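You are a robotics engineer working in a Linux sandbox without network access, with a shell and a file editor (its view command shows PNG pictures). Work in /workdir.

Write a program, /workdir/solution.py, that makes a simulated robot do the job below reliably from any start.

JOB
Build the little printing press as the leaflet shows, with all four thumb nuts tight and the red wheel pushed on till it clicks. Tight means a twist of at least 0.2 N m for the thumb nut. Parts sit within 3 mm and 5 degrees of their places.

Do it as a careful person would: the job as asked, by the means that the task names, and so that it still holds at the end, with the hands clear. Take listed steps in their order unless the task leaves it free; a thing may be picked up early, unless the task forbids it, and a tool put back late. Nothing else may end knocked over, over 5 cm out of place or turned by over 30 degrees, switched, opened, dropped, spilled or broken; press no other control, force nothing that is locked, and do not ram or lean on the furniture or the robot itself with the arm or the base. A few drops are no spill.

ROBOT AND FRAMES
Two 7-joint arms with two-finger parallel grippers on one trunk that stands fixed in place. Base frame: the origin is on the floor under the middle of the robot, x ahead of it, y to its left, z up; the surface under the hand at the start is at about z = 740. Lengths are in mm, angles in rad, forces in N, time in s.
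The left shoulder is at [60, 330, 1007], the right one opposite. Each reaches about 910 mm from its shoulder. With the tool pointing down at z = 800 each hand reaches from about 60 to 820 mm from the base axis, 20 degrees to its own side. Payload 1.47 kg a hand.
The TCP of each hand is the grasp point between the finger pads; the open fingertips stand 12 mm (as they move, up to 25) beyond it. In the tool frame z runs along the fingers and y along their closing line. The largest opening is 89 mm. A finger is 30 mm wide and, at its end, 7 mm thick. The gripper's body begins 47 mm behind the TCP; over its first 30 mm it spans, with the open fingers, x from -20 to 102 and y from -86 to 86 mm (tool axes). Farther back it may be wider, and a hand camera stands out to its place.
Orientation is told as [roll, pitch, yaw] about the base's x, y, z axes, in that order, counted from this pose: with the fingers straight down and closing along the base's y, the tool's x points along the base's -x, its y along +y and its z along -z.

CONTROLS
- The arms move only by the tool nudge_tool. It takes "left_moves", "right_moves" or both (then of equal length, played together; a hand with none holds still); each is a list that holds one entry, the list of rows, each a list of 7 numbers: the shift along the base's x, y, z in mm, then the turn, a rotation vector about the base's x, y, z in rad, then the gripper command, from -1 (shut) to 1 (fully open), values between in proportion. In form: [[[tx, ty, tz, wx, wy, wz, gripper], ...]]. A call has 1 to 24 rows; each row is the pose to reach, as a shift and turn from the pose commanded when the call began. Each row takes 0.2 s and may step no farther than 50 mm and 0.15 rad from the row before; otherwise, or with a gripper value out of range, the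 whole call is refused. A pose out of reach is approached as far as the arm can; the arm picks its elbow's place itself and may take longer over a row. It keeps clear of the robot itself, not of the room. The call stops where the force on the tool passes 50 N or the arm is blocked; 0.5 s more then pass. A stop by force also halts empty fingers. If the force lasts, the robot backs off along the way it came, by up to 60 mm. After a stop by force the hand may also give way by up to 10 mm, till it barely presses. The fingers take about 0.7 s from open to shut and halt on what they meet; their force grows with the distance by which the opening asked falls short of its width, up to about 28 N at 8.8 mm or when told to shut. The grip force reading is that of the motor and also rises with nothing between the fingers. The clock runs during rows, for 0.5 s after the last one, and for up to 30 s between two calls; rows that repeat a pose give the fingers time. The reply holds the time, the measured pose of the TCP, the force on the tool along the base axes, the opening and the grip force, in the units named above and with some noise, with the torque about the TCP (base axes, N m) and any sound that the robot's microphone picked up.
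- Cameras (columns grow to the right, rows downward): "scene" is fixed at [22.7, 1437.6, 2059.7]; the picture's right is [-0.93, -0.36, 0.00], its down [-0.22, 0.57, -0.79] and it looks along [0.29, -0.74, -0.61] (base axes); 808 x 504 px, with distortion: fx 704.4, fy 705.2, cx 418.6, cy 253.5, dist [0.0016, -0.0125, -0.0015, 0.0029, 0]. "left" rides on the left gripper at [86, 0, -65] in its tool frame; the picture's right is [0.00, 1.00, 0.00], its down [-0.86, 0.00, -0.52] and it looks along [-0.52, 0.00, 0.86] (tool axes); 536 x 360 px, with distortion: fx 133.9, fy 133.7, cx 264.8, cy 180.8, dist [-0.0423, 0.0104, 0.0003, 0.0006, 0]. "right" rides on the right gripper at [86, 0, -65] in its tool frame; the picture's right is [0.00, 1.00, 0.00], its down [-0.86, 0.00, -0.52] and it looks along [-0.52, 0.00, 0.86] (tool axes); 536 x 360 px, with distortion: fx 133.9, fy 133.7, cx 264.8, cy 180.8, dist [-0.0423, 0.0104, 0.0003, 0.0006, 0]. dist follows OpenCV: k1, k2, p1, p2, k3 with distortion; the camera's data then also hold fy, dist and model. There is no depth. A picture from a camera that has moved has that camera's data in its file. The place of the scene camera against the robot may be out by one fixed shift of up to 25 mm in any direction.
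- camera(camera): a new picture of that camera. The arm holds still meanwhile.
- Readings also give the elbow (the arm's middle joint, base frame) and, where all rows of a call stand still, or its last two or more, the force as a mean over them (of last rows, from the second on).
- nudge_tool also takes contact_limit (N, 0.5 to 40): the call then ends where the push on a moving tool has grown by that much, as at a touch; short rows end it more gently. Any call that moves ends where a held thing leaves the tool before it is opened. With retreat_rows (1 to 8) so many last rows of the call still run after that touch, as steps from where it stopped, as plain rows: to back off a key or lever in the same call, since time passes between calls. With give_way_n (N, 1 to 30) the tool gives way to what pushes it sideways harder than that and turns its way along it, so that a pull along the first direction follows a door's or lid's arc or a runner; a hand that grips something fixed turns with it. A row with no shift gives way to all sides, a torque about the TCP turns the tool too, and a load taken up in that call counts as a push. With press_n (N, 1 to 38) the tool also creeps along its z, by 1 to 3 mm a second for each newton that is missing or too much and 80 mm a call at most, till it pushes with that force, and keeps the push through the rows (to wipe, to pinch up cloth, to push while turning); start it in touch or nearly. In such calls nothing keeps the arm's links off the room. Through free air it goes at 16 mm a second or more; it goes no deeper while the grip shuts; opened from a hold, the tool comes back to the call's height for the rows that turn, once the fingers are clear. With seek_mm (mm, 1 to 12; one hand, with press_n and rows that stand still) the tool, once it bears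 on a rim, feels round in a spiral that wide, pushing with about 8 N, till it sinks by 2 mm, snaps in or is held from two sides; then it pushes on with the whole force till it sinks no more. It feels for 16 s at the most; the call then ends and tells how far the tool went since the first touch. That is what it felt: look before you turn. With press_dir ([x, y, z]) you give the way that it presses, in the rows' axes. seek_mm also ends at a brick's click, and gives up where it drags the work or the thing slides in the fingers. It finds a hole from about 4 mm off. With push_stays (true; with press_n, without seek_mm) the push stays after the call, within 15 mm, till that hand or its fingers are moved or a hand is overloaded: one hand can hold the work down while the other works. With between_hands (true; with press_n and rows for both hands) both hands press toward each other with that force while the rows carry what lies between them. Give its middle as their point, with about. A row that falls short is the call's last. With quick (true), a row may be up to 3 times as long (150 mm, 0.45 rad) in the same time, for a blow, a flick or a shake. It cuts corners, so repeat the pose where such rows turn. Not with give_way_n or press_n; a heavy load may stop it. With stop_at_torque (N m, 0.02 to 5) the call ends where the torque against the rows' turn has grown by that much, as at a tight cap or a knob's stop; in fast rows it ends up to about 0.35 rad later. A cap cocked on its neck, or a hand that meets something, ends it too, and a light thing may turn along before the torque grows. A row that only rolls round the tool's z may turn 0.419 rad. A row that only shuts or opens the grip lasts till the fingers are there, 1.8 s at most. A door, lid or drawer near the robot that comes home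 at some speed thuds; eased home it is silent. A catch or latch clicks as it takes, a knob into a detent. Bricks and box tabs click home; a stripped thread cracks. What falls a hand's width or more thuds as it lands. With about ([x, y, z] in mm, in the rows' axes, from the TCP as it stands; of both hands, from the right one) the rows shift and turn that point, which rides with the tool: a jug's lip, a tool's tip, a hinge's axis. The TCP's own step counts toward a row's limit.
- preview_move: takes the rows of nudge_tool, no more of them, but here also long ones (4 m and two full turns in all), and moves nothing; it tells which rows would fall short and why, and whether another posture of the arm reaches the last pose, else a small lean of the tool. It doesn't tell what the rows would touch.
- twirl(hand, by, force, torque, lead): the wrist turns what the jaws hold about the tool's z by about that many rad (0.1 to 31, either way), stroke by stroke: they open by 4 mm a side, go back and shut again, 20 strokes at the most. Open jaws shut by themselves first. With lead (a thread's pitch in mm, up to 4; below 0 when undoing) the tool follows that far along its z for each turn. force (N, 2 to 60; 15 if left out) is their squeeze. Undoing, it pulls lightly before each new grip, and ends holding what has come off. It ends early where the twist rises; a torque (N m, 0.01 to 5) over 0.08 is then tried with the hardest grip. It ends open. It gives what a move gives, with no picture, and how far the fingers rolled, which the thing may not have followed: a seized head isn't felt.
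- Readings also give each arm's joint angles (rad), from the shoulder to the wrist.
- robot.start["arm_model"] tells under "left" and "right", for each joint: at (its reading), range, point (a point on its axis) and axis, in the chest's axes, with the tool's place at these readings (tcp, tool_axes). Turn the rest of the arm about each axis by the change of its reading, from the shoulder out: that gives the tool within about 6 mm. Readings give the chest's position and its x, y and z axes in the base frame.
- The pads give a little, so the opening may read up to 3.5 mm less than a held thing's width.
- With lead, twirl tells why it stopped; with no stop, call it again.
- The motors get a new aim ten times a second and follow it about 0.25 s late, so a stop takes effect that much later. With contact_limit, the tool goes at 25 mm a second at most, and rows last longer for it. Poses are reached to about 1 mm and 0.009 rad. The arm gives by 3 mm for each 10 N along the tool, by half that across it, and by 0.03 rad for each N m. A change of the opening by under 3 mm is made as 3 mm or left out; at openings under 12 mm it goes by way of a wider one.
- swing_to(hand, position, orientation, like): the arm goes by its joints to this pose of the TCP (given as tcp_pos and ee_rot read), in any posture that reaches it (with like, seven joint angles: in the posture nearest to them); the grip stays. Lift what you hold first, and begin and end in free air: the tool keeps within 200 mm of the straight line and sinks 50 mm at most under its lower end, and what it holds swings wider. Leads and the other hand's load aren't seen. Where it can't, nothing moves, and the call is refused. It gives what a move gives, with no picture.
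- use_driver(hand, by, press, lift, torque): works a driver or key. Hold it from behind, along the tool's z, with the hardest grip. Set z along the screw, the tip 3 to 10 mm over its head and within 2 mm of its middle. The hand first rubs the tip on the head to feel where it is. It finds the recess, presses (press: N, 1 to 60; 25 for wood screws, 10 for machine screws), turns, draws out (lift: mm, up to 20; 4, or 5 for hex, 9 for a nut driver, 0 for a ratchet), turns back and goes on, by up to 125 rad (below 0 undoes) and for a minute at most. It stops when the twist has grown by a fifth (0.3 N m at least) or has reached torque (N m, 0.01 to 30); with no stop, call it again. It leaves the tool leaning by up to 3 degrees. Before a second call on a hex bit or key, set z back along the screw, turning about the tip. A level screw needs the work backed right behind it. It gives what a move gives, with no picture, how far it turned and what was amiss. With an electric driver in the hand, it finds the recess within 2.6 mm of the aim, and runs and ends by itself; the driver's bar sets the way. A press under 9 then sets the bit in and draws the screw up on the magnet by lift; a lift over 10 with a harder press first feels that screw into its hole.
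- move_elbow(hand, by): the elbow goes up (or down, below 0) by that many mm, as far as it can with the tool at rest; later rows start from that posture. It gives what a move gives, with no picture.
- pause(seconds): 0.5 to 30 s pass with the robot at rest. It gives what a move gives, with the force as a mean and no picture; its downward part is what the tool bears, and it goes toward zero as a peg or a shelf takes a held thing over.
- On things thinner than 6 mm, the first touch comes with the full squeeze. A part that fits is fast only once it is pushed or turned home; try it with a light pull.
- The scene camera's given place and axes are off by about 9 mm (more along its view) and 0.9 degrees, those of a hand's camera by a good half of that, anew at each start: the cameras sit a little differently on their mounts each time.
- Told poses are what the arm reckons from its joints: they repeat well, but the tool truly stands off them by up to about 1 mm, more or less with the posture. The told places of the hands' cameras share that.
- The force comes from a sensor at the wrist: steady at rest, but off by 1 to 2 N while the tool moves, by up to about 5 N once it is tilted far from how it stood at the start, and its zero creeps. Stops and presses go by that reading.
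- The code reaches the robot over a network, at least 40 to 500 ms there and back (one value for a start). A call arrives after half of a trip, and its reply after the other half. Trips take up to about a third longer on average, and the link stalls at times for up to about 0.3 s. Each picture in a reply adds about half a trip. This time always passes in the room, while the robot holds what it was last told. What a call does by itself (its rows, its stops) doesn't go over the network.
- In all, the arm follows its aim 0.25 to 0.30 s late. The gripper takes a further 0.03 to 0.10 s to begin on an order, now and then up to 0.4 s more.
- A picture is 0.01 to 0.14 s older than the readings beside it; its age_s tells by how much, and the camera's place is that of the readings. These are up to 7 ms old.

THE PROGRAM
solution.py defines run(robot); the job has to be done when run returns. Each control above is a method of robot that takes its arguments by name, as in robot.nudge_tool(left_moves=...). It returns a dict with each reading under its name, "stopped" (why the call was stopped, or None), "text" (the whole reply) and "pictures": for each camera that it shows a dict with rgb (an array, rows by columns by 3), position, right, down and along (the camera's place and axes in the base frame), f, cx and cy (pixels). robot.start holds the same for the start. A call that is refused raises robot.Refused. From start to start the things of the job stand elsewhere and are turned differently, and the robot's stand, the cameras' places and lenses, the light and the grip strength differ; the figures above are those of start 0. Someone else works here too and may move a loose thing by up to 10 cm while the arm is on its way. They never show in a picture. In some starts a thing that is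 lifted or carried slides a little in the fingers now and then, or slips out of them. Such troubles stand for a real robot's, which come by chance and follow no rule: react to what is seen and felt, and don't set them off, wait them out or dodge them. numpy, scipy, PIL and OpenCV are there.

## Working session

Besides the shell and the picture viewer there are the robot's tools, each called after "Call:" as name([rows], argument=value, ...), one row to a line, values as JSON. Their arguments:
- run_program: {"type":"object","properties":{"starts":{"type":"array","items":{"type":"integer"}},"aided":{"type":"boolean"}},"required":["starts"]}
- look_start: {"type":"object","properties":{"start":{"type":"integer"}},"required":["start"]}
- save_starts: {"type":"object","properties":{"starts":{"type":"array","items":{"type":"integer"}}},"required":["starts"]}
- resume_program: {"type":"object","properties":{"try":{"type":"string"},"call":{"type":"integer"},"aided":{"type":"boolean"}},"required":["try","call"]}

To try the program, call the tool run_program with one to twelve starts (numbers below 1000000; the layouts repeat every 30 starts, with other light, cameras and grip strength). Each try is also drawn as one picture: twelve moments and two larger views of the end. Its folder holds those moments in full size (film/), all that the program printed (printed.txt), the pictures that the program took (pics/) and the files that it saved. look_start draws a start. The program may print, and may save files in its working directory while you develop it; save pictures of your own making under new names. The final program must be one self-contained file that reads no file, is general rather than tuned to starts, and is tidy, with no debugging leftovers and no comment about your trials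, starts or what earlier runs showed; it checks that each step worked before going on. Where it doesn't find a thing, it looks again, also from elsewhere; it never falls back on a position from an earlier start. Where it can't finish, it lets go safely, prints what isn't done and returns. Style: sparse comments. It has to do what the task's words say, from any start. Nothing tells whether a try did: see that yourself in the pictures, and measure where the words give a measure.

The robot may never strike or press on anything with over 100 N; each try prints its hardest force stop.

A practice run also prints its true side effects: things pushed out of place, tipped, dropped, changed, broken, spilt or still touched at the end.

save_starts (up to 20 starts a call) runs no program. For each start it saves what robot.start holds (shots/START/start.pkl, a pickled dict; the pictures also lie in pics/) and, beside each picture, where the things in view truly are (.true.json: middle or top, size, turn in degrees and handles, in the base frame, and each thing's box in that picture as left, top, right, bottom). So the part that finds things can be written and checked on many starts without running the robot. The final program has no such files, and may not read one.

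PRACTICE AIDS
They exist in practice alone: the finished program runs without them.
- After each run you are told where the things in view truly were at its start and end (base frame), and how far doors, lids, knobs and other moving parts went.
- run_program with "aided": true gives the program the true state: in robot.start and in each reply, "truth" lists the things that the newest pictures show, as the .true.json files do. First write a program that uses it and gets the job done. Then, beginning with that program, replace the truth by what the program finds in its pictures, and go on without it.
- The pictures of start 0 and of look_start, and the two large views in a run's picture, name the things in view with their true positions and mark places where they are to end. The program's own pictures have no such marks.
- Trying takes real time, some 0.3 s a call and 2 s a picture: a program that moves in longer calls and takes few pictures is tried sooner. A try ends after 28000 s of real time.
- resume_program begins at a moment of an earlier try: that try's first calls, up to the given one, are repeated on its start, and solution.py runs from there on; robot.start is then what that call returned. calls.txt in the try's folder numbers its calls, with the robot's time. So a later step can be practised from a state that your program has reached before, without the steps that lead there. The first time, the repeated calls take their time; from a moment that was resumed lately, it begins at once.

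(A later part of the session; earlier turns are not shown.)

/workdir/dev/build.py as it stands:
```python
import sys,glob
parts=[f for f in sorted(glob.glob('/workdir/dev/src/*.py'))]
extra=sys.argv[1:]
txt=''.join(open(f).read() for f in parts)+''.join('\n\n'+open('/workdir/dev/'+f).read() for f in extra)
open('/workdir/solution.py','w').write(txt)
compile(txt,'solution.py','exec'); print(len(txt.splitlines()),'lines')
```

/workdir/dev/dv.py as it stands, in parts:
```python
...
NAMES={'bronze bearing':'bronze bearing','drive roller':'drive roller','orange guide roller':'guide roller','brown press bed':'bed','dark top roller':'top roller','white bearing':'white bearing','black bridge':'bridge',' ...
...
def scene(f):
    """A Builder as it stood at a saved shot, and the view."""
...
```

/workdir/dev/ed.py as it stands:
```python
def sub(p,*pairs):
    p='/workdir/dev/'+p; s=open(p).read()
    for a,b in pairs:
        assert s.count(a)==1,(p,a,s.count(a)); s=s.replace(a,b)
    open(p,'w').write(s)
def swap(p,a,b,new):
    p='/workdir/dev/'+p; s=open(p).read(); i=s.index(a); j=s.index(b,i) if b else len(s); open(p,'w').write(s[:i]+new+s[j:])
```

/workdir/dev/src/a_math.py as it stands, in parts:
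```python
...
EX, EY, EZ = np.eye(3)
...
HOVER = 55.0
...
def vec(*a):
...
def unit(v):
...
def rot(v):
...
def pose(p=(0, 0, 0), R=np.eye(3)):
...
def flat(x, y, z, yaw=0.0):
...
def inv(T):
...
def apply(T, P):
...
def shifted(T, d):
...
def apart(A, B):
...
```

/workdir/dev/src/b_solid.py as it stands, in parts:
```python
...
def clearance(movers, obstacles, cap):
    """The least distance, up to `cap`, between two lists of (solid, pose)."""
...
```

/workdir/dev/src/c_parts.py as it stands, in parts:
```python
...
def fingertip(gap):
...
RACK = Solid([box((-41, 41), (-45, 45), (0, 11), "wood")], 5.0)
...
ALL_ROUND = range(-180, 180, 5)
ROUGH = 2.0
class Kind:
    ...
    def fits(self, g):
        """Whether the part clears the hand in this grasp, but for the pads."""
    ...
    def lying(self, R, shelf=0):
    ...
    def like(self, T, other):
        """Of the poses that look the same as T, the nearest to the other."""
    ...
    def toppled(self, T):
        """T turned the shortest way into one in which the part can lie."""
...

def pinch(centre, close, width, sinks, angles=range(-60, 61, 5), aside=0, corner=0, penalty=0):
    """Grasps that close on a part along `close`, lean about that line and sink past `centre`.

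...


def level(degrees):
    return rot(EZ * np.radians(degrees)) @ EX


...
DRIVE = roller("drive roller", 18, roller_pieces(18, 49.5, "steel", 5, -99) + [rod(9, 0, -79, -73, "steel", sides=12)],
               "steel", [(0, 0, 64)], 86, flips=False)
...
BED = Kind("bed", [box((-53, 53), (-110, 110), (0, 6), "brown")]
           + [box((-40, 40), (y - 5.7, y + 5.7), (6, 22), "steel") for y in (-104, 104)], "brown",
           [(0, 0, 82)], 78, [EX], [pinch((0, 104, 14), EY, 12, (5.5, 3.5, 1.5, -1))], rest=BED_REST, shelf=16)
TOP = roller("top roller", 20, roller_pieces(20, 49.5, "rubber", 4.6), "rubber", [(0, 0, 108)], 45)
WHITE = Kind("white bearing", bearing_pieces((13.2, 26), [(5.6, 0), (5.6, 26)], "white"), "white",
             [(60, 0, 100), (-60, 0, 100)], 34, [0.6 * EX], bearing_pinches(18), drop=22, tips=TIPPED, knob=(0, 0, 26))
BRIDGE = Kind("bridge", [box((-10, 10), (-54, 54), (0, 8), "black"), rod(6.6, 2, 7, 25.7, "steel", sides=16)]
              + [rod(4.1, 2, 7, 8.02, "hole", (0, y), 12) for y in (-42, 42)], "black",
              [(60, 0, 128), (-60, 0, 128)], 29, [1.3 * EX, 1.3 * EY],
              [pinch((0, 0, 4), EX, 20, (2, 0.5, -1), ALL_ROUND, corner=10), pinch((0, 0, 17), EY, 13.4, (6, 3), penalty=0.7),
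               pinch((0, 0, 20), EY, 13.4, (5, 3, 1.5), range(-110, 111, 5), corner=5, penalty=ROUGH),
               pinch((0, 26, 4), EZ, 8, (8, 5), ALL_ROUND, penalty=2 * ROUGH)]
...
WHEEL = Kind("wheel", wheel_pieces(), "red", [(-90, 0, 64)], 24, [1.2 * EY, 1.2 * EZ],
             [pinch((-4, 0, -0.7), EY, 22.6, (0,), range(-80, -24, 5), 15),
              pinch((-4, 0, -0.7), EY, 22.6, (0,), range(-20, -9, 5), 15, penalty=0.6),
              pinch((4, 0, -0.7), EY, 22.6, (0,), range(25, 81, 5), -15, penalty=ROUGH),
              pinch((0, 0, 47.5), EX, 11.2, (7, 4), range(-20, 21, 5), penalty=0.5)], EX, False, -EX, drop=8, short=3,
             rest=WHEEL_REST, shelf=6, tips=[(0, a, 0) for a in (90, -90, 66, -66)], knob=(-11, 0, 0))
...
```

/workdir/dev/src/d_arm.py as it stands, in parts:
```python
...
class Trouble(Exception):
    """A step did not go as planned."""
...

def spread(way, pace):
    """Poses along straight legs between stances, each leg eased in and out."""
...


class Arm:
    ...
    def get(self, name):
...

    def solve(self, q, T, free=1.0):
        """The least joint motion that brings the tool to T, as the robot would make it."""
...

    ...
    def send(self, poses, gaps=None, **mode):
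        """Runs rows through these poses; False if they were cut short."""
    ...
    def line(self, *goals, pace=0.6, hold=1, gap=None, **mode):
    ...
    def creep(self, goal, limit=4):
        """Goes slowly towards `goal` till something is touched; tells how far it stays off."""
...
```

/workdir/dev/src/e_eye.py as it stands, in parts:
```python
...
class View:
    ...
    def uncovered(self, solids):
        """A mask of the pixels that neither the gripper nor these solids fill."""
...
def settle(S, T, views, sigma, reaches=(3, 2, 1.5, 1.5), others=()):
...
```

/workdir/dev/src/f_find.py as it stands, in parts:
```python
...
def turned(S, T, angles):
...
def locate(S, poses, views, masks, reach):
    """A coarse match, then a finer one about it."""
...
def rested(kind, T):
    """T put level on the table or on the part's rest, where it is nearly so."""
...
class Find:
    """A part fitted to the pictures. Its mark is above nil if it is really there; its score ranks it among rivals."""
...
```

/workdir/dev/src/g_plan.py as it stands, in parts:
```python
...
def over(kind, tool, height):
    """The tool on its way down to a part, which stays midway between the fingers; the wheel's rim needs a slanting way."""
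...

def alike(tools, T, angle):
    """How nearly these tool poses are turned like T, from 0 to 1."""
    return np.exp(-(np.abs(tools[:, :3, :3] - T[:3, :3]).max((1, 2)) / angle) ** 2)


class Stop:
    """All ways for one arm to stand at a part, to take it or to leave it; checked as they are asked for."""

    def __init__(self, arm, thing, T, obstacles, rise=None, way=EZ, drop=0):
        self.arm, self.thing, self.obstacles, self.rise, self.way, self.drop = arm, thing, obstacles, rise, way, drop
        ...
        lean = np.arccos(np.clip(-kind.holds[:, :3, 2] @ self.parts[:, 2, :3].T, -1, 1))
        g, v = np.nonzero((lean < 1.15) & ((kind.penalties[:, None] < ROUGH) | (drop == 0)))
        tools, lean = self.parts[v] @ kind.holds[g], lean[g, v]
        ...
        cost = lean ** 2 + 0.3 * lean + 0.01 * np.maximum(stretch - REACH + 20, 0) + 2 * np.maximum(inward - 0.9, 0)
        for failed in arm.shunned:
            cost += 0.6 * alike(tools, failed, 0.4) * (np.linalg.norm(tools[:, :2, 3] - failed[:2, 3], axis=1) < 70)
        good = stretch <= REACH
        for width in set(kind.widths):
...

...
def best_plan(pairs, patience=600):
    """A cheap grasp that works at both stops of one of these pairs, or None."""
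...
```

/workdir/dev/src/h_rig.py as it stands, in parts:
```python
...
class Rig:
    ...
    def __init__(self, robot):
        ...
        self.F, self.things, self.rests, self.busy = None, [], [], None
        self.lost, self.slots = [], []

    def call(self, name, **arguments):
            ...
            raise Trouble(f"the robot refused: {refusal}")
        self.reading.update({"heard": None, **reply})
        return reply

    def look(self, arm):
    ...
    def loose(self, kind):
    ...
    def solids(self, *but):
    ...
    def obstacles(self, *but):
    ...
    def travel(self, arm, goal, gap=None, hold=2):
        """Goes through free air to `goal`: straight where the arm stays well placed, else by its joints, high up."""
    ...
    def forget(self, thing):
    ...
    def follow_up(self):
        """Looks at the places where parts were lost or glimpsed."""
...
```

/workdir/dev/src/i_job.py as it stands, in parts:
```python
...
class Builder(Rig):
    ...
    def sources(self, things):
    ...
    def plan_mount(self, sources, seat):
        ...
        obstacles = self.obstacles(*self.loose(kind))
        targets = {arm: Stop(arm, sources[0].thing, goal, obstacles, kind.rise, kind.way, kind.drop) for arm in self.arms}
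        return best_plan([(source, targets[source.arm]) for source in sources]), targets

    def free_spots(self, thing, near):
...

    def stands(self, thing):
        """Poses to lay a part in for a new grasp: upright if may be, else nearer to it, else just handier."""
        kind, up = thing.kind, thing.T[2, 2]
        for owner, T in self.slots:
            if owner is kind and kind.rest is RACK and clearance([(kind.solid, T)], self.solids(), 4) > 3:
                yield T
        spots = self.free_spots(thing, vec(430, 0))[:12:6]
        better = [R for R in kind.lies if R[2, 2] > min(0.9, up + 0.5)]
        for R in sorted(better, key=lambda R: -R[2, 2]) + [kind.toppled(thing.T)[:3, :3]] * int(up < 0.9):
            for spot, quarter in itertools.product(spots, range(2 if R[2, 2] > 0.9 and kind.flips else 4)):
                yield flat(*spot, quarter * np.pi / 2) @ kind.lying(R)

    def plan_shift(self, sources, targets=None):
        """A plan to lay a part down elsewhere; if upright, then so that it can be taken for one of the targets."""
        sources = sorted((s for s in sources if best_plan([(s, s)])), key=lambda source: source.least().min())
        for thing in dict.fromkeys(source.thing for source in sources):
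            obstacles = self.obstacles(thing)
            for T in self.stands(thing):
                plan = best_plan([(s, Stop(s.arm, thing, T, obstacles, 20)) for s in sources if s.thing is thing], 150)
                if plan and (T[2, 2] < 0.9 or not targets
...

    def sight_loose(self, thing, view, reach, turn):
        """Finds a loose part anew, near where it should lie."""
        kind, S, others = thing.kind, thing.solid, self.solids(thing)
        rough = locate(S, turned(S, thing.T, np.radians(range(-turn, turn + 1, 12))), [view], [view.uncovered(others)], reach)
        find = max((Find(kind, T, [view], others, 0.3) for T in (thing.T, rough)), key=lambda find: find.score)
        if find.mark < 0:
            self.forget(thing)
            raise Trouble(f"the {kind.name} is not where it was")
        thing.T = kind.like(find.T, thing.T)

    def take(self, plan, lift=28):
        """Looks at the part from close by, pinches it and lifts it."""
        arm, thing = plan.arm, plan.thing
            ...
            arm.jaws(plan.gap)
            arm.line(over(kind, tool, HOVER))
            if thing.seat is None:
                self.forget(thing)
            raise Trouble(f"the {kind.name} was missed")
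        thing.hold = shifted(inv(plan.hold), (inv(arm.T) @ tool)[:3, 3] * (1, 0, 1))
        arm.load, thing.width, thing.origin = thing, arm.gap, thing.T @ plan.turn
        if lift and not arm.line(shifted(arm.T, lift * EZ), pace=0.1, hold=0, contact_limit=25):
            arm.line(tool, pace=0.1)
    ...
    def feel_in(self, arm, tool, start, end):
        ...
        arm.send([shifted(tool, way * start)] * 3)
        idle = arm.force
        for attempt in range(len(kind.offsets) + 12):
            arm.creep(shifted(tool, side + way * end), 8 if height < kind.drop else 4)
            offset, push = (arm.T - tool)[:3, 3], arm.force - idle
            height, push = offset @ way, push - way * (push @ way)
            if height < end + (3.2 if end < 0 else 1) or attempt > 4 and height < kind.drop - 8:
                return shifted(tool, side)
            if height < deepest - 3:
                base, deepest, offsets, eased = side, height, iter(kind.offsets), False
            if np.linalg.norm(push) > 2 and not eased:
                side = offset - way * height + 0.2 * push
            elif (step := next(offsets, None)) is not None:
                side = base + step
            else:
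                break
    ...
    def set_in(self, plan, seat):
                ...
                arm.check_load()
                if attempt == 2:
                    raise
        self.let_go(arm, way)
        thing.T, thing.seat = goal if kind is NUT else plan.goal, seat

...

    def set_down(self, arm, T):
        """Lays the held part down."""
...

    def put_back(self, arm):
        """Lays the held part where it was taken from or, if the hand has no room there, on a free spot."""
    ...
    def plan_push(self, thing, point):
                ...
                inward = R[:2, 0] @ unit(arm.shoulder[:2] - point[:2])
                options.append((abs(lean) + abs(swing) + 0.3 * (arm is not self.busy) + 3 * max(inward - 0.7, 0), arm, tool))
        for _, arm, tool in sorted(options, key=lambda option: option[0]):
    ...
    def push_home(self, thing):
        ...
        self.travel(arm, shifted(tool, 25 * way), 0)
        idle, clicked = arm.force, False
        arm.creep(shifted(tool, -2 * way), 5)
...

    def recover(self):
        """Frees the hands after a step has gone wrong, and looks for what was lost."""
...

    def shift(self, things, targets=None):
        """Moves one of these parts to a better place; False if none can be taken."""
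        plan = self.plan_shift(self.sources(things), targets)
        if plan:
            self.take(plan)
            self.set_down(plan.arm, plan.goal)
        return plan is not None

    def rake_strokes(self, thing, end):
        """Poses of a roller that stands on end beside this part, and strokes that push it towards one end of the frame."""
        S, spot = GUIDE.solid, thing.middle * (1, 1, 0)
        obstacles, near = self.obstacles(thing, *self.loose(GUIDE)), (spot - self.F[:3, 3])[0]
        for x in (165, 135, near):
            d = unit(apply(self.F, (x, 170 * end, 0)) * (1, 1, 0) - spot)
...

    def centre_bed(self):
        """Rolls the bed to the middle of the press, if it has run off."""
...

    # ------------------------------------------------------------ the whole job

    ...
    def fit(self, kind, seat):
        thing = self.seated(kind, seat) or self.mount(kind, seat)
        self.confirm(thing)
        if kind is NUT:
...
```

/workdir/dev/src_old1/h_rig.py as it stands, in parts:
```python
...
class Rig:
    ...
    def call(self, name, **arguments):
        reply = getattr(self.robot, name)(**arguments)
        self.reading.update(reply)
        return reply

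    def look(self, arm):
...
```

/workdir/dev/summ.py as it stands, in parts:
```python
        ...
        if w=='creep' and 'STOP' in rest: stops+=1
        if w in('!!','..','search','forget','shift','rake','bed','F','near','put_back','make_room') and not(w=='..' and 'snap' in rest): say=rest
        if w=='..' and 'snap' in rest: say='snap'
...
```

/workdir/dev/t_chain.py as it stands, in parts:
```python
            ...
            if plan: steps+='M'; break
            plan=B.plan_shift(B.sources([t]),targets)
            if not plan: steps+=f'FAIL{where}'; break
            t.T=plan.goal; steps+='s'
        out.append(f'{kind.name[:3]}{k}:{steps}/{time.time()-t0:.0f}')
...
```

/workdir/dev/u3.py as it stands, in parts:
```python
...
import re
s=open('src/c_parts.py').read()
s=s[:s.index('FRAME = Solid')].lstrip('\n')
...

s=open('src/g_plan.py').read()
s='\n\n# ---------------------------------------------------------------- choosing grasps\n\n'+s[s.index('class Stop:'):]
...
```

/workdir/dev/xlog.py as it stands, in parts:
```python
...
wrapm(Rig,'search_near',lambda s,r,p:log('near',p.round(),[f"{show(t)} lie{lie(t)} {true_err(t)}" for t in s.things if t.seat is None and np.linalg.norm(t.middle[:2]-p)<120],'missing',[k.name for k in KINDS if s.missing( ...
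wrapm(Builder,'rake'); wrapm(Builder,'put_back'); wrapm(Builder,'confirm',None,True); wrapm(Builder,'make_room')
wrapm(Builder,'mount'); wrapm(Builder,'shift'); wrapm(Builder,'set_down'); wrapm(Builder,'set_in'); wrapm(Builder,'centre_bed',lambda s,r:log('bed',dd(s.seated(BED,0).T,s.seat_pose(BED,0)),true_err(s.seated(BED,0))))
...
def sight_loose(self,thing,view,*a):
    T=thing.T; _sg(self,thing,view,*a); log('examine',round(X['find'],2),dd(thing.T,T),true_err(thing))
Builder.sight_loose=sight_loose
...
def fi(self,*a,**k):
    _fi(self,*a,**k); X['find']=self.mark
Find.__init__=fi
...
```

```bash
cd /workdir/dev; cat > /tmp/e.py <<'EOF'
import sys,re; sys.path.insert(0,'/workdir/dev')
from ed import *
swap('src/c_parts.py','def pinch(','def level(','''def pinch(centre, close, width, sinks, angles=range(-60, 61, 5), aside=0, corners=(), penalty=0):
    """Grasps that close on a part along `close`, lean about that line and sink past `centre`.

    Leaning fingers may also stand aside by one of `corners`, so that their low corner is at the part."""
    for angle, (rank, sink), corner in itertools.product(np.radians(angles), enumerate(sinks), (0, *corners)):
        z = rot(close * angle) @ (EX if close[2] else -EZ)
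        x = np.cross(close, z)
        if not corner or 0.1 < abs(x[2]) < 0.85:
            tcp = centre + (aside - corner * np.sign(x[2] * z[2])) * x + (sink - fingertip(width)) * z
            for sign in (1, -1):
                yield pose(tcp, np.c_[sign * x, sign * close, z]), width, penalty + 0.05 * rank + 0.03 * corner


''')
p='/workdir/dev/src/c_parts.py'; s=open(p).read(); s=re.sub(r'corner=(\d+)',r'corners=[\1]',s); s=s.replace("(7, 5, 3, 1), ALL_ROUND, corners=[8])","(7, 5, 3, 1), ALL_ROUND, corners=[8, 13])"); open(p,'w').write(s)
swap('src/i_job.py','    def stands(','    def plan_shift(','''    def stands(self, thing):
        """Poses to lay a part in for a new grasp: upright if may be, else nearer to it, else handier, else toppling."""
        kind, R = thing.kind, thing.kind.toppled(thing.T)[:3, :3]
        for owner, T in self.slots:
            if owner is kind and kind.rest is RACK and clearance([(kind.solid, T)], self.solids(), 4) > 3:
                yield T
        lies = sorted((lie for lie in kind.lies if lie[2, 2] > min(0.9, R[2, 2] + 0.5)), key=lambda lie: -lie[2, 2])
        if R[2, 2] < 0.9:
            tilts = [R @ rot(axis * 0.75) for axis in (EY, -EY, EX, -EX)]
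            lies += [R] * (not thing.shifted) + [lie for lie in tilts if lie[2, 2] > R[2, 2] + 0.15]
        for lie, spot in itertools.product(lies, self.free_spots(thing, vec(430, 0))[:12:6]):
            for quarter in range(4 if lie[2, 2] < 0.9 or kind.rest else 1 + kind.flips):
                yield flat(*spot, quarter * np.pi / 2) @ kind.lying(lie)

''')
sub('src/i_job.py',("lies += [R] * (not thing.shifted) + [lie for lie in tilts if lie[2, 2] > R[2, 2] + 0.15]","lies += [lie for lie in tilts if lie[2, 2] > R[2, 2] + 0.15] + [R]"),
("upright if may be, else nearer to it, else handier, else toppling","upright if may be, else nearer to it or toppling, else just handier"))
sub('t_chain.py',("t.T=plan.goal; steps+='s'","t.T=rested(kind,kind.toppled(plan.goal)); t.T=shifted(kind.lying(t.T[:3,:3]),t.middle*(1,1,0)) if t.T[2,2]<0.9 else t.T; steps+=f's{round(np.degrees(np.arccos(np.clip(plan.goal[2,2],-1,1))))}>{round(np.degrees(np.arccos(np.clip(t.T[2,2],-1,1))))}'"))
EOF
python /tmp/e.py; export OMP_NUM_THREADS=1 OPENBLAS_NUM_THREADS=1; (timeout 500 python t_chain.py 0 6 "thumb nut,bridge,white bearing,bronze bearing" > o0.txt &  timeout 500 python t_chain.py 1 6 "thumb nut,bridge,white bearing,bronze bearing" > o1.txt; wait); cat o0.txt o1.txt
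```

```text
0 thu1:M/1 thu2:M/1 thu3:s137>180s137>180s137>180s137>180s137>180/21 bri1:s90>90s90>90s90>90s90>90s90>90/4 bri2:s101>101s101>101s101>101s101>101s101>101/3 bri3:s133>159s133>159s133>159s133>159s133>159/2 whi1:s0>0M/1 whi2:M/0 whi3:s90>90M/1 bro1:s47>90s47>90s47>90s47>90s47>90/1 bro2:s90>90M/1 bro3:s137>180s90>90M/1
6 thu1:M/1 thu2:M/1 thu3:s137>180s137>180s137>180s137>180s137>180/16 bri1:s90>90s90>90s90>90s90>90s90>90/3 bri2:s101>101s101>101s101>101s101>101s101>101/2 bri3:s133>159s133>159s133>159s133>159s133>159/2 whi1:s0>0M/1 whi2:s90>90M/2 whi3:s90>90M/1 bro1:FAIL[-155.   39.]/0 bro2:s47>90M/1 bro3:s90>90M/1
12 thu1:M/1 thu2:M/1 thu3:s137>180s137>180s137>180s137>180s137>180/15 bri1:s90>90s90>90s90>90s90>90s90>90/4 bri2:s101>101s101>101s101>101s101>101s101>101/2 bri3:s133>159s133>159s133>159s133>159s133>159/2 whi1:s47>90s0>0M/1 whi2:s47>90M/1 whi3:s90>90M/1 bro1:s47>90s47>90s47>90s47>90s47>90/1 bro2:s90>90M/2 bro3:s90>90M/1
18 thu1:M/1 thu2:M/1 thu3:s137>180s137>180s137>180s137>180s137>180/19 bri1:s90>90s90>90s90>90s90>90s90>90/5 bri2:s101>101s101>101s101>101s101>101s101>101/3 bri3:s133>159s133>159s133>159s133>159s133>159/2 whi1:FAIL[-169. -156.]/0 whi2:M/0 whi3:s90>90M/1 bro1:s47>90s47>90s47>90s47>90s47>90/1 bro2:M/0 bro3:s90>90M/1
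24 thu1:M/2 thu2:M/1 thu3:s137>180s137>180s137>180s137>180s137>180/21 bri1:s90>90s90>90s90>90s90>90s90>90/4 bri2:s101>101s101>101s101>101s101>101s101>101/3 bri3:s133>159s133>159s133>159s133>159s133>159/2 whi1:s0>0M/1 whi2:M/0 whi3:s90>90M/1 bro1:s47>90s47>90s47>90s47>90s47>90/2 bro2:M/1 bro3:s90>90M/2
1 thu1:M/1 thu2:M/1 thu3:s137>180s137>180s137>180s137>180s137>180/20 bri1:s90>90s90>90s90>90s90>90s90>90/5 bri2:s101>101s101>101s101>101s101>101s101>101/3 bri3:s133>159s133>159s133>159s133>159s133>159/3 whi1:s0>0M/0 whi2:M/0 whi3:s90>90M/1 bro1:s47>90s47>90s47>90s47>90s47>90/1 bro2:M/1 bro3:s137>180s90>90M/2
7 thu1:M/1 thu2:M/1 thu3:s137>180s137>180s137>180s137>180s137>180/21 bri1:s90>90s90>90s90>90s90>90s90>90/5 bri2:s101>101s101>101s101>101s101>101s101>101/3 bri3:s133>159s133>159s133>159s133>159s133>159/2 whi1:s0>0M/1 whi2:M/1 whi3:s90>90M/1 bro1:s47>90s47>90s47>90s47>90s47>90/1 bro2:M/0 bro3:s90>90M/1
13 thu1:M/1 thu2:M/1 thu3:s137>180s137>180s137>180s137>180s137>180/23 bri1:s90>90s90>90s90>90s90>90s90>90/3 bri2:s101>101s101>101s101>101s101>101s101>101/2 bri3:s133>159s133>159s133>159s133>159s133>159/3 whi1:s47>90s0>0M/2 whi2:M/0 whi3:s90>90M/1 bro1:s47>90s47>90s47>90s47>90s47>90/1 bro2:M/1 bro3:s90>90M/1
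19 thu1:M/1 thu2:M/1 thu3:s137>180s137>180s137>180s137>180s137>180/18 bri1:s90>90s90>90s90>90s90>90s90>90/4 bri2:s101>101s101>101s101>101s101>101s101>101/2 bri3:s133>159s133>159s133>159s133>159s133>159/2 whi1:s0>0M/1 whi2:M/0 whi3:s90>90M/1 bro1:s47>90s47>90s47>90s47>90s47>90/1 bro2:M/0 bro3:s90>90M/1
25 thu1:M/1 thu2:M/1 thu3:s137>180s137>180s137>180s137>180s137>180/22 bri1:s90>90s90>90s90>90s90>90s90>90/4 bri2:s101>101s101>101s101>101s101>101s101>101/3 bri3:s133>159s133>159s133>159s133>159s133>159/2 whi1:s0>0M/1 whi2:M/1 whi3:s90>90M/1 bro1:s47>90s47>90s47>90s47>90s47>90/1 bro2:M/0 bro3:s90>90M/1
```

```bash
cd /workdir/dev; cat > /tmp/e.py <<'EOF'
import sys,re; sys.path.insert(0,'/workdir/dev')
from ed import *
sub('src/g_plan.py',("rise=None, way=EZ, drop=0):","rise=None, way=EZ, drop=0, rough=True):"),("| (drop == 0)))","| rough))"))
sub('src/i_job.py',("kind.rise, kind.way, kind.drop) for arm","kind.rise, kind.way, kind.drop, False) for arm"),
("""            obstacles = self.obstacles(thing)
            for T in self.stands(thing):
                plan = best_plan([(s, Stop(s.arm, thing, T, obstacles, 20)) for s in sources if s.thing is thing], 150)""",
"""            obstacles, drop = self.obstacles(thing), 10 * (thing.T[2, 2] < 0.9)
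            for T in self.stands(thing):
                plan = best_plan([(s, Stop(s.arm, thing, T, obstacles, 24, drop=drop)) for s in sources if s.thing is thing], 150)"""))
EOF
python /tmp/e.py; export OMP_NUM_THREADS=1 OPENBLAS_NUM_THREADS=1; (timeout 500 python t_chain.py 0 6 "thumb nut,bridge,white bearing,bronze bearing" > o0.txt &  timeout 500 python t_chain.py 1 6 "thumb nut,bridge,white bearing,bronze bearing" > o1.txt; wait); cat o0.txt o1.txt
cat > t_a.py <<'EOF'
from t_chain import *
B=builder(3); K=BRIDGE; seat_until(B,K); t=B.loose(K)[0]; t.T=flat(430,0,0,0.3)@K.lying(K.lies[1]); print(t.middle,len(K.holds))
S=B.sources([t])
def ang(g): z=K.holds[g][:3,2]; return (float(K.widths[g]),round(np.degrees(np.arctan2(-z[0],-z[2]))))
for s in S[:1]: print(sorted({ang(g) for g in set(s.grasps) if K.fits(g)}))
T=flat(430,0,0,0)@K.lying(K.lies[0]); s=Stop(S[0].arm,t,T,B.obstacles(t),20,drop=10); print(sorted({ang(g) for g in set(s.grasps) if K.fits(g)}))
EOF
python t_a.py
```

```text
0 thu1:M/1 thu2:M/1 thu3:s90>90M/9 bri1:s47>90s47>90s47>90s47>90s47>90/4 bri2:s58>90s47>90s47>90s47>90s47>90/4 bri3:s133>159s133>159s133>159s133>159s133>159/3 whi1:s0>0M/1 whi2:M/0 whi3:s90>90s47>90s47>90s47>90s47>90/2 bro1:s0>0M/0 bro2:s90>90M/1 bro3:s137>180s90>90s0>0M/1
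6 thu1:M/1 thu2:M/1 thu3:s90>90M/7 bri1:s47>90s47>90s47>90s47>90s47>90/3 bri2:s58>90s47>90s47>90s47>90s47>90/3 bri3:s133>159s133>159s133>159s133>159s133>159/2 whi1:s0>0M/1 whi2:s47>90M/1 whi3:s90>90s0>0M/1 bro1:FAIL[-155.   39.]/0 bro2:s47>90M/1 bro3:s90>90M/1
12 thu1:M/1 thu2:M/1 thu3:s90>90M/6 bri1:s47>90s47>90s47>90s47>90s47>90/4 bri2:s58>90s47>90s47>90s47>90s47>90/3 bri3:s133>159s133>159s133>159s133>159s133>159/2 whi1:s47>90s0>0M/1 whi2:s47>90M/1 whi3:s90>90s0>0M/1 bro1:s0>0M/0 bro2:s90>90M/2 bro3:s90>90s0>0M/1
18 thu1:M/2 thu2:M/1 thu3:s90>90M/8 bri1:s47>90s47>90s47>90s47>90s47>90/5 bri2:s58>90s47>90s47>90s47>90s47>90/4 bri3:s133>159s133>159s133>159s133>159s133>159/3 whi1:FAIL[-169. -156.]/0 whi2:M/0 whi3:s90>90s0>0M/1 bro1:s0>0M/2 bro2:M/0 bro3:s90>90s0>0M/1
24 thu1:M/2 thu2:M/1 thu3:s90>90M/8 bri1:s47>90s47>90s47>90s47>90s47>90/3 bri2:s58>90s47>90s47>90s47>90s47>90/3 bri3:s133>159s133>159s133>159s133>159s133>159/2 whi1:s0>0M/1 whi2:M/0 whi3:s90>90s0>0M/1 bro1:s0>0M/0 bro2:M/1 bro3:s90>90s0>0M/1
1 thu1:M/1 thu2:M/1 thu3:s90>90M/8 bri1:s47>90s47>90s47>90s47>90s47>90/4 bri2:s58>90s47>90s47>90s47>90s47>90/4 bri3:s133>159s133>159s133>159s133>159s133>159/3 whi1:s0>0M/0 whi2:M/0 whi3:s90>90s0>0M/1 bro1:s0>0M/0 bro2:M/1 bro3:s90>90s0>0M/0
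7 thu1:M/1 thu2:M/1 thu3:s90>90M/8 bri1:s47>90s47>90s47>90s47>90s47>90/4 bri2:s58>90s47>90s47>90s47>90s47>90/4 bri3:s133>159s133>159s133>159s133>159s133>159/3 whi1:s0>0M/1 whi2:M/1 whi3:s90>90s47>90s47>90s47>90s47>90/2 bro1:s0>0M/0 bro2:M/0 bro3:s90>90s0>0M/1
13 thu1:M/1 thu2:M/1 thu3:s90>90M/8 bri1:s47>90s47>90s47>90s47>90s47>90/4 bri2:s58>90s47>90s47>90s47>90s47>90/3 bri3:s133>159s133>159s133>159s133>159s133>159/3 whi1:s47>90s0>0M/2 whi2:M/0 whi3:s90>90s0>0M/1 bro1:s0>0M/0 bro2:M/1 bro3:s90>90s0>0M/2
19 thu1:M/1 thu2:M/1 thu3:s90>90M/7 bri1:s47>90s47>90s47>90s47>90s47>90/4 bri2:s58>90s47>90s47>90s47>90s47>90/3 bri3:s133>159s133>159s133>159s133>159s133>159/2 whi1:s0>0M/1 whi2:M/0 whi3:s90>90s0>0M/1 bro1:s0>0M/0 bro2:M/0 bro3:s90>90s0>0M/1
25 thu1:M/1 thu2:M/1 thu3:s90>90M/8 bri1:s47>90s47>90s47>90s47>90s47>90/4 bri2:s58>90s47>90s47>90s47>90s47>90/4 bri3:s133>159s133>159s133>159s133>159s133>159/3 whi1:s0>0M/1 whi2:M/1 whi3:s90>90s47>90s47>90s47>90s47>90/2 bro1:s0>0M/0 bro2:M/0 bro3:s90>90s0>0M/2
[430.   0. 750.] 3610
[(8.0, -90), (8.0, 90)]
[(13.4, -55), (13.4, -54), (13.4, -51), (13.4, -50), (13.4, -49), (13.4, -46), (13.4, -45), (13.4, -44), (13.4, -41), (13.4, -40), (13.4, -39), (13.4, -36), (13.4, -35), (13.4, -34), (13.4, -31), (13.4, -30), (13.4, -29), (13.4, -27), (13.4, -26), (13.4, -25), (13.4, -24), (13.4, -23), (13.4, -22), (13.4, -20), (13.4, -19), (13.4, -18), (13.4, -17), (13.4, -16), (13.4, -15), (13.4, -14), (13.4, -13), (13.4, -12), (13.4, -11), (13.4, -10), (13.4, -9), (13.4, -8), (13.4, -7), (13.4, -5), (13.4, -4), (13.4, -3), (13.4, -1), (13.4, 0), (13.4, 1), (13.4, 3), (13.4, 4), (13.4, 5), (13.4, 7), (13.4, 8), (13.4, 9), (13.4, 10), (13.4, 11), (13.4, 12), (13.4, 13), (13.4, 14), (13.4, 15), (13.4, 16), (13.4, 17), (13.4, 18), (13.4, 19), (13.4, 20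), (13.4, 22), (13.4, 23), (13.4, 24), (13.4, 25), (13.4, 26), (13.4, 27), (13.4, 29), (13.4, 30), (13.4, 31), (13.4, 34), (13.4, 35), (13.4, 36), (13.4, 39), (13.4, 40), (13.4, 41), (13.4, 44), (13.4, 45), (13.4, 46), (13.4, 49), (13.4, 50), (13.4, 51), (13.4, 54), (13.4, 55), (20.0, 0)]
```

```bash
cd /workdir/dev; cat > /tmp/e.py <<'EOF'
import sys,re; sys.path.insert(0,'/workdir/dev')
from ed import *
sub('src/c_parts.py',("(5, 3, 1.5), range(-110, 111, 5), corners=[5], penalty=ROUGH)","(3, 1.5, 0), corners=[-3, -5], penalty=ROUGH)"))
swap('src/i_job.py','    def stands(','    def sight_loose(','''    def stands(self, thing, lies):
        """Free places for a part to lie in one of these ways."""
        kind = thing.kind
        for lie, spot in itertools.product(lies, self.free_spots(thing, vec(430, 0))[:12:6]):
            for quarter in range(4 if lie[2, 2] < 0.9 or kind.rest else 1 + kind.flips):
                yield flat(*spot, quarter * np.pi / 2) @ kind.lying(lie)

    def plan_shift(self, sources, targets):
        """A plan to lay a part down for a better grasp: upright, else nearer to it, else handier, else toppling."""
        thing, kind = sources[0].thing, sources[0].kind
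        obstacles, R = self.obstacles(thing), kind.toppled(thing.T)[:3, :3]
        tipped = R[2, 2] < 0.9

        def move(stops, poses, test=lambda T: True):
            for T in poses:
                plan = best_plan([(s, Stop(s.arm, thing, T, obstacles, 24, drop=10 * tipped)) for s in stops], 150)
                if plan and test(T):
                    return plan

        def at(T):
            return [Stop(arm, thing, T, obstacles) for arm in self.arms]

        def mountable(T):
            return not targets or best_plan([(s, targets[s.arm]) for s in at(T)])

        slots = [T for owner, T in self.slots
                 if owner is kind and kind.rest is RACK and clearance([(kind.solid, T)], self.solids(), 4) > 3]
        plan = move(sources, [*slots, *self.stands(thing, kind.lies[:1])], mountable)
        if plan or not tipped:
            return plan
        better = sorted((lie for lie in kind.lies if lie[2, 2] > R[2, 2] + 0.5), key=lambda lie: -lie[2, 2])
        tilts = [R @ rot(axis * 0.8) for axis in (EY, -EY, EX, -EX)]
        return move(sources, self.stands(thing, better[1:])) \\
            or move(sources, self.stands(thing, [R]), lambda T: mountable(T) or move(at(T), self.stands(thing, better))) \\
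            or move(sources, self.stands(thing, [lie for lie in tilts if lie[2, 2] > R[2, 2] + 0.15]))

''')
swap('src/i_job.py','    def shift(','    def rake_strokes(','''    def shift(self, things, targets=None):
        """Moves one of these parts to a better place; False if none can be taken."""
        for thing in things:
            sources = [s for s in self.sources([thing]) if best_plan([(s, s)])]
            plan = sources and self.plan_shift(sources, targets)
            if plan:
                self.take(plan)
                self.set_down(plan.arm, plan.goal, plan.drop)
                self.follow_up()
                return True
        return False

''')
swap('src/i_job.py','    def set_down(','    def put_back(','''    def set_down(self, arm, T, drop=0):
        """Lays the held part down, or lets it go just above the table; unless it stands firmly, it has to be found anew."""
        thing = arm.load
        self.travel(arm, shifted(T, 24 * EZ) @ inv(thing.hold))
        self.sight_load(arm, self.look(arm))
        tool = T @ inv(thing.hold)
        if apart(tool, arm.T)[1] > 0.25:
            tool = shifted(arm.T, -24 * EZ)
        arm.line(shifted(tool, 20 * EZ))
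        arm.creep(shifted(tool, (drop or -4) * EZ))
        T = arm.T @ thing.hold
        thing.T, thing.seat = rested(thing.kind, thing.kind.toppled(T)), None
        self.let_go(arm)
        if drop or T[2, 2] < 0.97:
            self.forget(thing)

''')
swap('t_chain.py',"            plan=B.plan_shift(","            if not plan: steps+=f'FAIL","""            src=[q for q in B.sources([t]) if best_plan([(q,q)])]; plan=src and B.plan_shift(src,targets)
""")
EOF
python /tmp/e.py; export OMP_NUM_THREADS=1 OPENBLAS_NUM_THREADS=1; (timeout 500 python t_chain.py 0 6 "thumb nut,bridge,white bearing,bronze bearing" > o0.txt &  timeout 500 python t_chain.py 2 6 "thumb nut,bridge,white bearing,bronze bearing" > o1.txt; wait); cat o0.txt o1.txt | sed 's/s\([0-9]*\)>/\1>/g'
```

```text
0 thu1:M/1 thu2:M/1 thu3:90>90M/9 bri1:M/0 bri2:55>90M/3 bri3:131>10155>90M/8 whi1:0>0M/1 whi2:M/0 whi3:90>9090>900>0M/1 bro1:0>0M/0 bro2:90>90M/2 bro3:180>18090>900>0M/1
6 thu1:M/1 thu2:M/1 thu3:90>90M/6 bri1:M/0 bri2:55>90M/3 bri3:131>10155>90M/6 whi1:0>0M/0 whi2:90>90M/2 whi3:90>900>0M/1 bro1:FAIL[-155.   39.]/0 bro2:90>90M/2 bro3:90>90M/1
12 thu1:M/1 thu2:M/1 thu3:90>90M/6 bri1:M/0 bri2:55>90M/3 bri3:131>10155>90M/7 whi1:90>900>0M/1 whi2:90>90M/1 whi3:90>900>0M/1 bro1:0>0M/0 bro2:90>90M/2 bro3:90>900>0M/1
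18 thu1:M/1 thu2:M/0 thu3:90>90M/7 bri1:M/0 bri2:55>90M/4 bri3:131>10155>90M/8 whi1:FAIL[-169. -156.]/0 whi2:M/0 whi3:90>900>0M/1 bro1:0>0M/2 bro2:M/0 bro3:90>900>0M/1
24 thu1:M/2 thu2:M/1 thu3:90>90M/8 bri1:M/0 bri2:55>90M/4 bri3:131>10155>90M/8 whi1:0>0M/1 whi2:M/0 whi3:90>900>0M/1 bro1:0>0M/0 bro2:M/1 bro3:90>900>0M/1
2 thu1:M/1 thu2:M/1 thu3:90>90M/8 bri1:M/0 bri2:55>90M/4 bri3:131>10155>90M/10 whi1:0>0M/1 whi2:M/0 whi3:90>900>0M/1 bro1:0>0M/0 bro2:M/1 bro3:90>900>0M/1
8 thu1:M/1 thu2:M/1 thu3:90>90M/6 bri1:M/0 bri2:55>90M/3 bri3:131>10155>90M/8 whi1:0>0M/0 whi2:M/0 whi3:90>9090>900>0M/1 bro1:0>0M/0 bro2:M/1 bro3:90>900>0M/0
14 thu1:M/1 thu2:44>44M/4 thu3:90>90M/8 bri1:M/0 bri2:55>9090>90M/5 bri3:131>10155>90M/8 whi1:0>0M/1 whi2:M/0 whi3:90>9090>900>0M/2 bro1:0>0M/2 bro2:M/0 bro3:90>9090>900>0M/1
20 thu1:M/1 thu2:FAIL[-104.   31.]/1 thu3:90>90M/8 bri1:M/0 bri2:FAIL[-315. -231.]/0 bri3:131>10155>90M/7 whi1:0>0M/1 whi2:M/0 whi3:90>90M/1 bro1:90>900>0M/1 bro2:M/0 bro3:90>900>0M/1
26 thu1:M/1 thu2:M/1 thu3:90>90M/8 bri1:90>90M/1 bri2:55>90M/4 bri3:131>10155>90M/9 whi1:90>900>0M/1 whi2:M/1 whi3:FAIL[-105.   52.]/0 bro1:0>0M/0 bro2:M/0 bro3:90>900>0M/1
```

```bash
cd /workdir/dev; cat > /tmp/e.py <<'EOF'
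import sys,re; sys.path.insert(0,'/workdir/dev')
from ed import *
sub('src/c_parts.py',('"rubber", [(0, 0, 108)], 45)','"rubber", [(-2, 0, 108)], 45)'))
sub('src/h_rig.py',('''        self.reading.update({"heard": None, **reply})
''','''        self.reading.update(reply)
        self.clicked |= any(sound in str(reply.get("heard")) for sound in ("snap", "click"))
'''),("self.lost, self.slots = [], []","self.lost, self.slots, self.clicked = [], [], False"))
swap('src/i_job.py','''        idle, clicked = arm.force, False''','''    def recover(''','''        idle = arm.force
        arm.creep(shifted(tool, -2 * way), 5)
        for _ in range(32):
            left, push = (arm.T - tool)[:3, 3] @ way, (arm.force - idle) @ way
            firm = push > 44 or self.clicked if kind is WHEEL else push > (8 if left < 1.5 else 20)
            if firm or left < -7 or not arm.send([shifted(arm.T, -way)] * 3):
                break
        arm.line(shifted(arm.T, 25 * way), pace=0.3)
        if not (self.clicked if kind is WHEEL else abs(left) < 2.5):
            arm.shunned.append(tool)
            raise Trouble(f"the {kind.name} does not go home")
        thing.T = home

''')
sub('src/i_job.py',("options.append((abs(lean) + abs(swing) + 0.3 * (arm is not self.busy) + 3 * max(inward - 0.7, 0), arm, tool))",
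"""cost = abs(lean) + abs(swing) + 0.3 * (arm is not self.busy) + 3 * max(inward - 0.7, 0)
                options.append((cost + arm.aversion(tool[None])[0], arm, tool))"""),
("        arm.load, thing.width, thing.origin = thing, arm.gap, thing.T @ plan.turn\n","        arm.load, thing.width, thing.origin, self.clicked = thing, arm.gap, thing.T @ plan.turn, False\n"),
("""            arm.line(over(kind, tool, HOVER))
            if thing.seat is None:""","""            arm.line(over(kind, tool, HOVER))
            arm.shunned.append(tool)
            if thing.seat is None:"""),
("""                if attempt == 2:
                    raise
""","""                if attempt == 2:
                    arm.shunned.append(tool)
                    raise
"""))
sub('src/g_plan.py',('''        for failed in arm.shunned:
            cost += 0.6 * alike(tools, failed, 0.4) * (np.linalg.norm(tools[:, :2, 3] - failed[:2, 3], axis=1) < 70)
''','''        cost += arm.aversion(tools)
'''),('''def alike(tools, T, angle):
    """How nearly these tool poses are turned like T, from 0 to 1."""
    return np.exp(-(np.abs(tools[:, :3, :3] - T[:3, :3]).max((1, 2)) / angle) ** 2)


''',''))
sub('src/d_arm.py',('''def spread(way, pace):''','''def alike(tools, T, angle):
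    """How nearly these tool poses are turned like T, from 0 to 1."""
    return np.exp(-(np.abs(tools[:, :3, :3] - T[:3, :3]).max((1, 2)) / angle) ** 2)


def spread(way, pace):'''),('''    def solve(self''','''    def aversion(self, tools):
        """A cost for tool poses like those at which something has failed."""
        return sum((0.6 * alike(tools, T, 0.4) * (np.linalg.norm(tools[:, :2, 3] - T[:2, 3], axis=1) < 60)
                    for T in self.shunned), np.zeros(len(tools)))

    def solve(self'''))
swap('src/i_job.py','    def centre_bed(','    # ------------------------------------------------------------ the whole','''    def slide(self, thing, by, limit):
        """Pinches a seated part and slides it along, at most till it bears on something."""
        plan = best_plan([(source, source) for source in self.sources([thing])])
        if plan is None:
            raise Trouble(f"the {thing.kind.name} can't be got at")
        arm = plan.arm
        self.take(plan, 0)
        start = arm.T
        if not arm.line(shifted(start, by + 0.3 * EZ), pace=0.025, hold=2, contact_limit=limit):
            arm.send([shifted(arm.T, -0.5 * unit(by))] * 3)
        thing.T = shifted(thing.T, (arm.T - start)[:3, 3] * (1, 1, 0))
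        self.let_go(arm)

    def ease_roller(self, seat):
        """Slides the top roller away from the side where a white bearing has to pass it."""
        roller, side = self.seated(TOP, 0), self.F[:3, 0] * np.sign(WHITE.seats[seat][0])
        if (roller.T - self.F)[:3, 3] @ side > -1.5:
            self.slide(roller, -7 * side, 10)
        roller.T = shifted(roller.T, -side * ((roller.T - self.F)[:3, 3] @ side + 1))

    def centre_bed(self):
        """Rolls the bed to the middle of the press, if it has run off."""
        bed = self.seated(BED, 0)
        for _ in range(4):
            shifts = [EY * d for d in (0, 7, -7, 14, -14, 21, -21, 28, -28)]
            off, _, _ = self.gauge(bed, self.overlook(bed.middle + 30 * EX), shifts, [0.5, 6, 0.5, 0.003, 0.003, 0.003])
            bed.T = shifted(bed.T, EY * off[1])
            back = EY * (self.F - bed.T)[1, 3]
            if abs(back[1]) < 1.2:
                return
            self.slide(bed, back, 20)
        raise Trouble("the bed does not stay in the middle")

''')
sub('src/i_job.py',('''        thing = self.seated(kind, seat) or self.mount(kind, seat)
''','''        if kind is WHITE and not self.seated(kind, seat):
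            self.ease_roller(seat)
        thing = self.seated(kind, seat) or self.mount(kind, seat)
'''))
swap('src/i_job.py','        rough = locate(S, turned(S, thing.T','    def take(','''        rough = locate(S, turned(S, thing.T, np.radians(range(-turn, turn + 1, 12))), [view], [view.uncovered(others)], reach)
        find = max((Find(kind, T, [view], others, 0.3) for T in (thing.T, rough)), key=lambda find: find.score)
        if find.mark < 0:
            self.forget(thing)
            raise Trouble(f"the {kind.name} is not where it was")
        unmoved, support, _ = settle(S, thing.T, [view], [0.6, 0.6, 0.5, 0.003, 0.003, 0.02], (3, 2, 1.5, 1.5), others)
        thing.T = unmoved if support > 0.88 * find.support else kind.like(find.T, thing.T)

''')
sub('xlog.py',("log('examine',round(X['find'],2),dd(thing.T,T),true_err(thing))","log('examine',round(max(X['find'][-2:]),2),dd(thing.T,T),true_err(thing))"),("X['find']=self.mark","X['find']=X.get('find',[])[-3:]+[self.mark]"),
("wrapm(Builder,'rake');","wrapm(Builder,'slide',lambda s,r,t,*a:log('slid',dd(t.T,s.F)[:3],true_err(t))); wrapm(Builder,'rake');"))
sub('summ.py',("'put_back','make_room')","'put_back','make_room','slid')"))
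EOF
python /tmp/e.py; export OMP_NUM_THREADS=1 OPENBLAS_NUM_THREADS=1; cat > t_a.py <<'EOF'
from dv import *
E=[]
for f in sorted(glob.glob('/workdir/runs/021_*/shot_*take.pkl')):
    B,a,v=scene(f[len('/workdir/runs/'):-4]); 
    ts=[t for t in B.things if t.seat is None]; tip=apply(a.T,vec(0,0,24))-55*EZ; t=min(ts,key=lambda t:np.linalg.norm(t.middle-tip) if t.kind is not BED else np.linalg.norm(t.middle-tip)-100)
    c=[x for x in v.d['truth'] if NAMES.get(x['name'])==t.kind.name]
    if not c: continue
    def err(T):
        P=apply(T,t.solid.corners); m=(P.min(0)+P.max(0))/2 if t.kind is not DRIVE else apply(T,t.solid.middle)
        return min((x['centre']-m for x in c),key=np.linalg.norm)
    T0=t.T; f_=Find(t.kind,T0,[v],B.solids(t),0.3)
    try: B.sight_loose(t,v,16,24)
    except Trouble: print('lost',f); continue
    E.append([err(T0),err(f_.T),err(t.T)])
    if np.abs(E[-1]).max()>1.8: print(f[-40:],t.kind.name,*[e.round(1) for e in E[-1]])
E=np.array(E); print(len(E),np.sqrt((E**2).mean(0)))
EOF
python t_a.py
```

```text
uns/021_start30/shot_0031_right_take.pkl guide roller [ 0.4 -0.4  0.1] [4.9 1.3 0.4] [0.4 0.  0.8]
uns/021_start30/shot_0063_right_take.pkl guide roller [6.5 1.7 0. ] [5.1 1.5 0.3] [6.2 1.7 0.2]
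runs/021_start32/shot_0501_left_take.pkl thumb nut [ 1.5 -1.6 -0.4] [ 1.3 -2.3 -0.3] [ 1.3 -2.1 -0.4]
uns/021_start42/shot_0030_right_take.pkl bronze bearing [-0.6  0.7  0. ] [-0.7  1.9 -0.1] [-0.6  1.2  0.3]
uns/021_start42/shot_0049_right_take.pkl bronze bearing [-2.   0.5  0.2] [-0.7  0.6 -0.1] [-1.   0.6  0.3]
runs/021_start42/shot_0098_left_take.pkl guide roller [-2.3  0.9 -0.5] [-0.8 -0.1  0.1] [-1.3  0.5 -0.2]
37 [[1.38 0.92 0.37]
 [1.33 0.82 0.28]
 [1.21 0.78 0.45]]
```

```bash
cd /workdir/dev; python build.py xlog.py
```

```text
1900 lines
```

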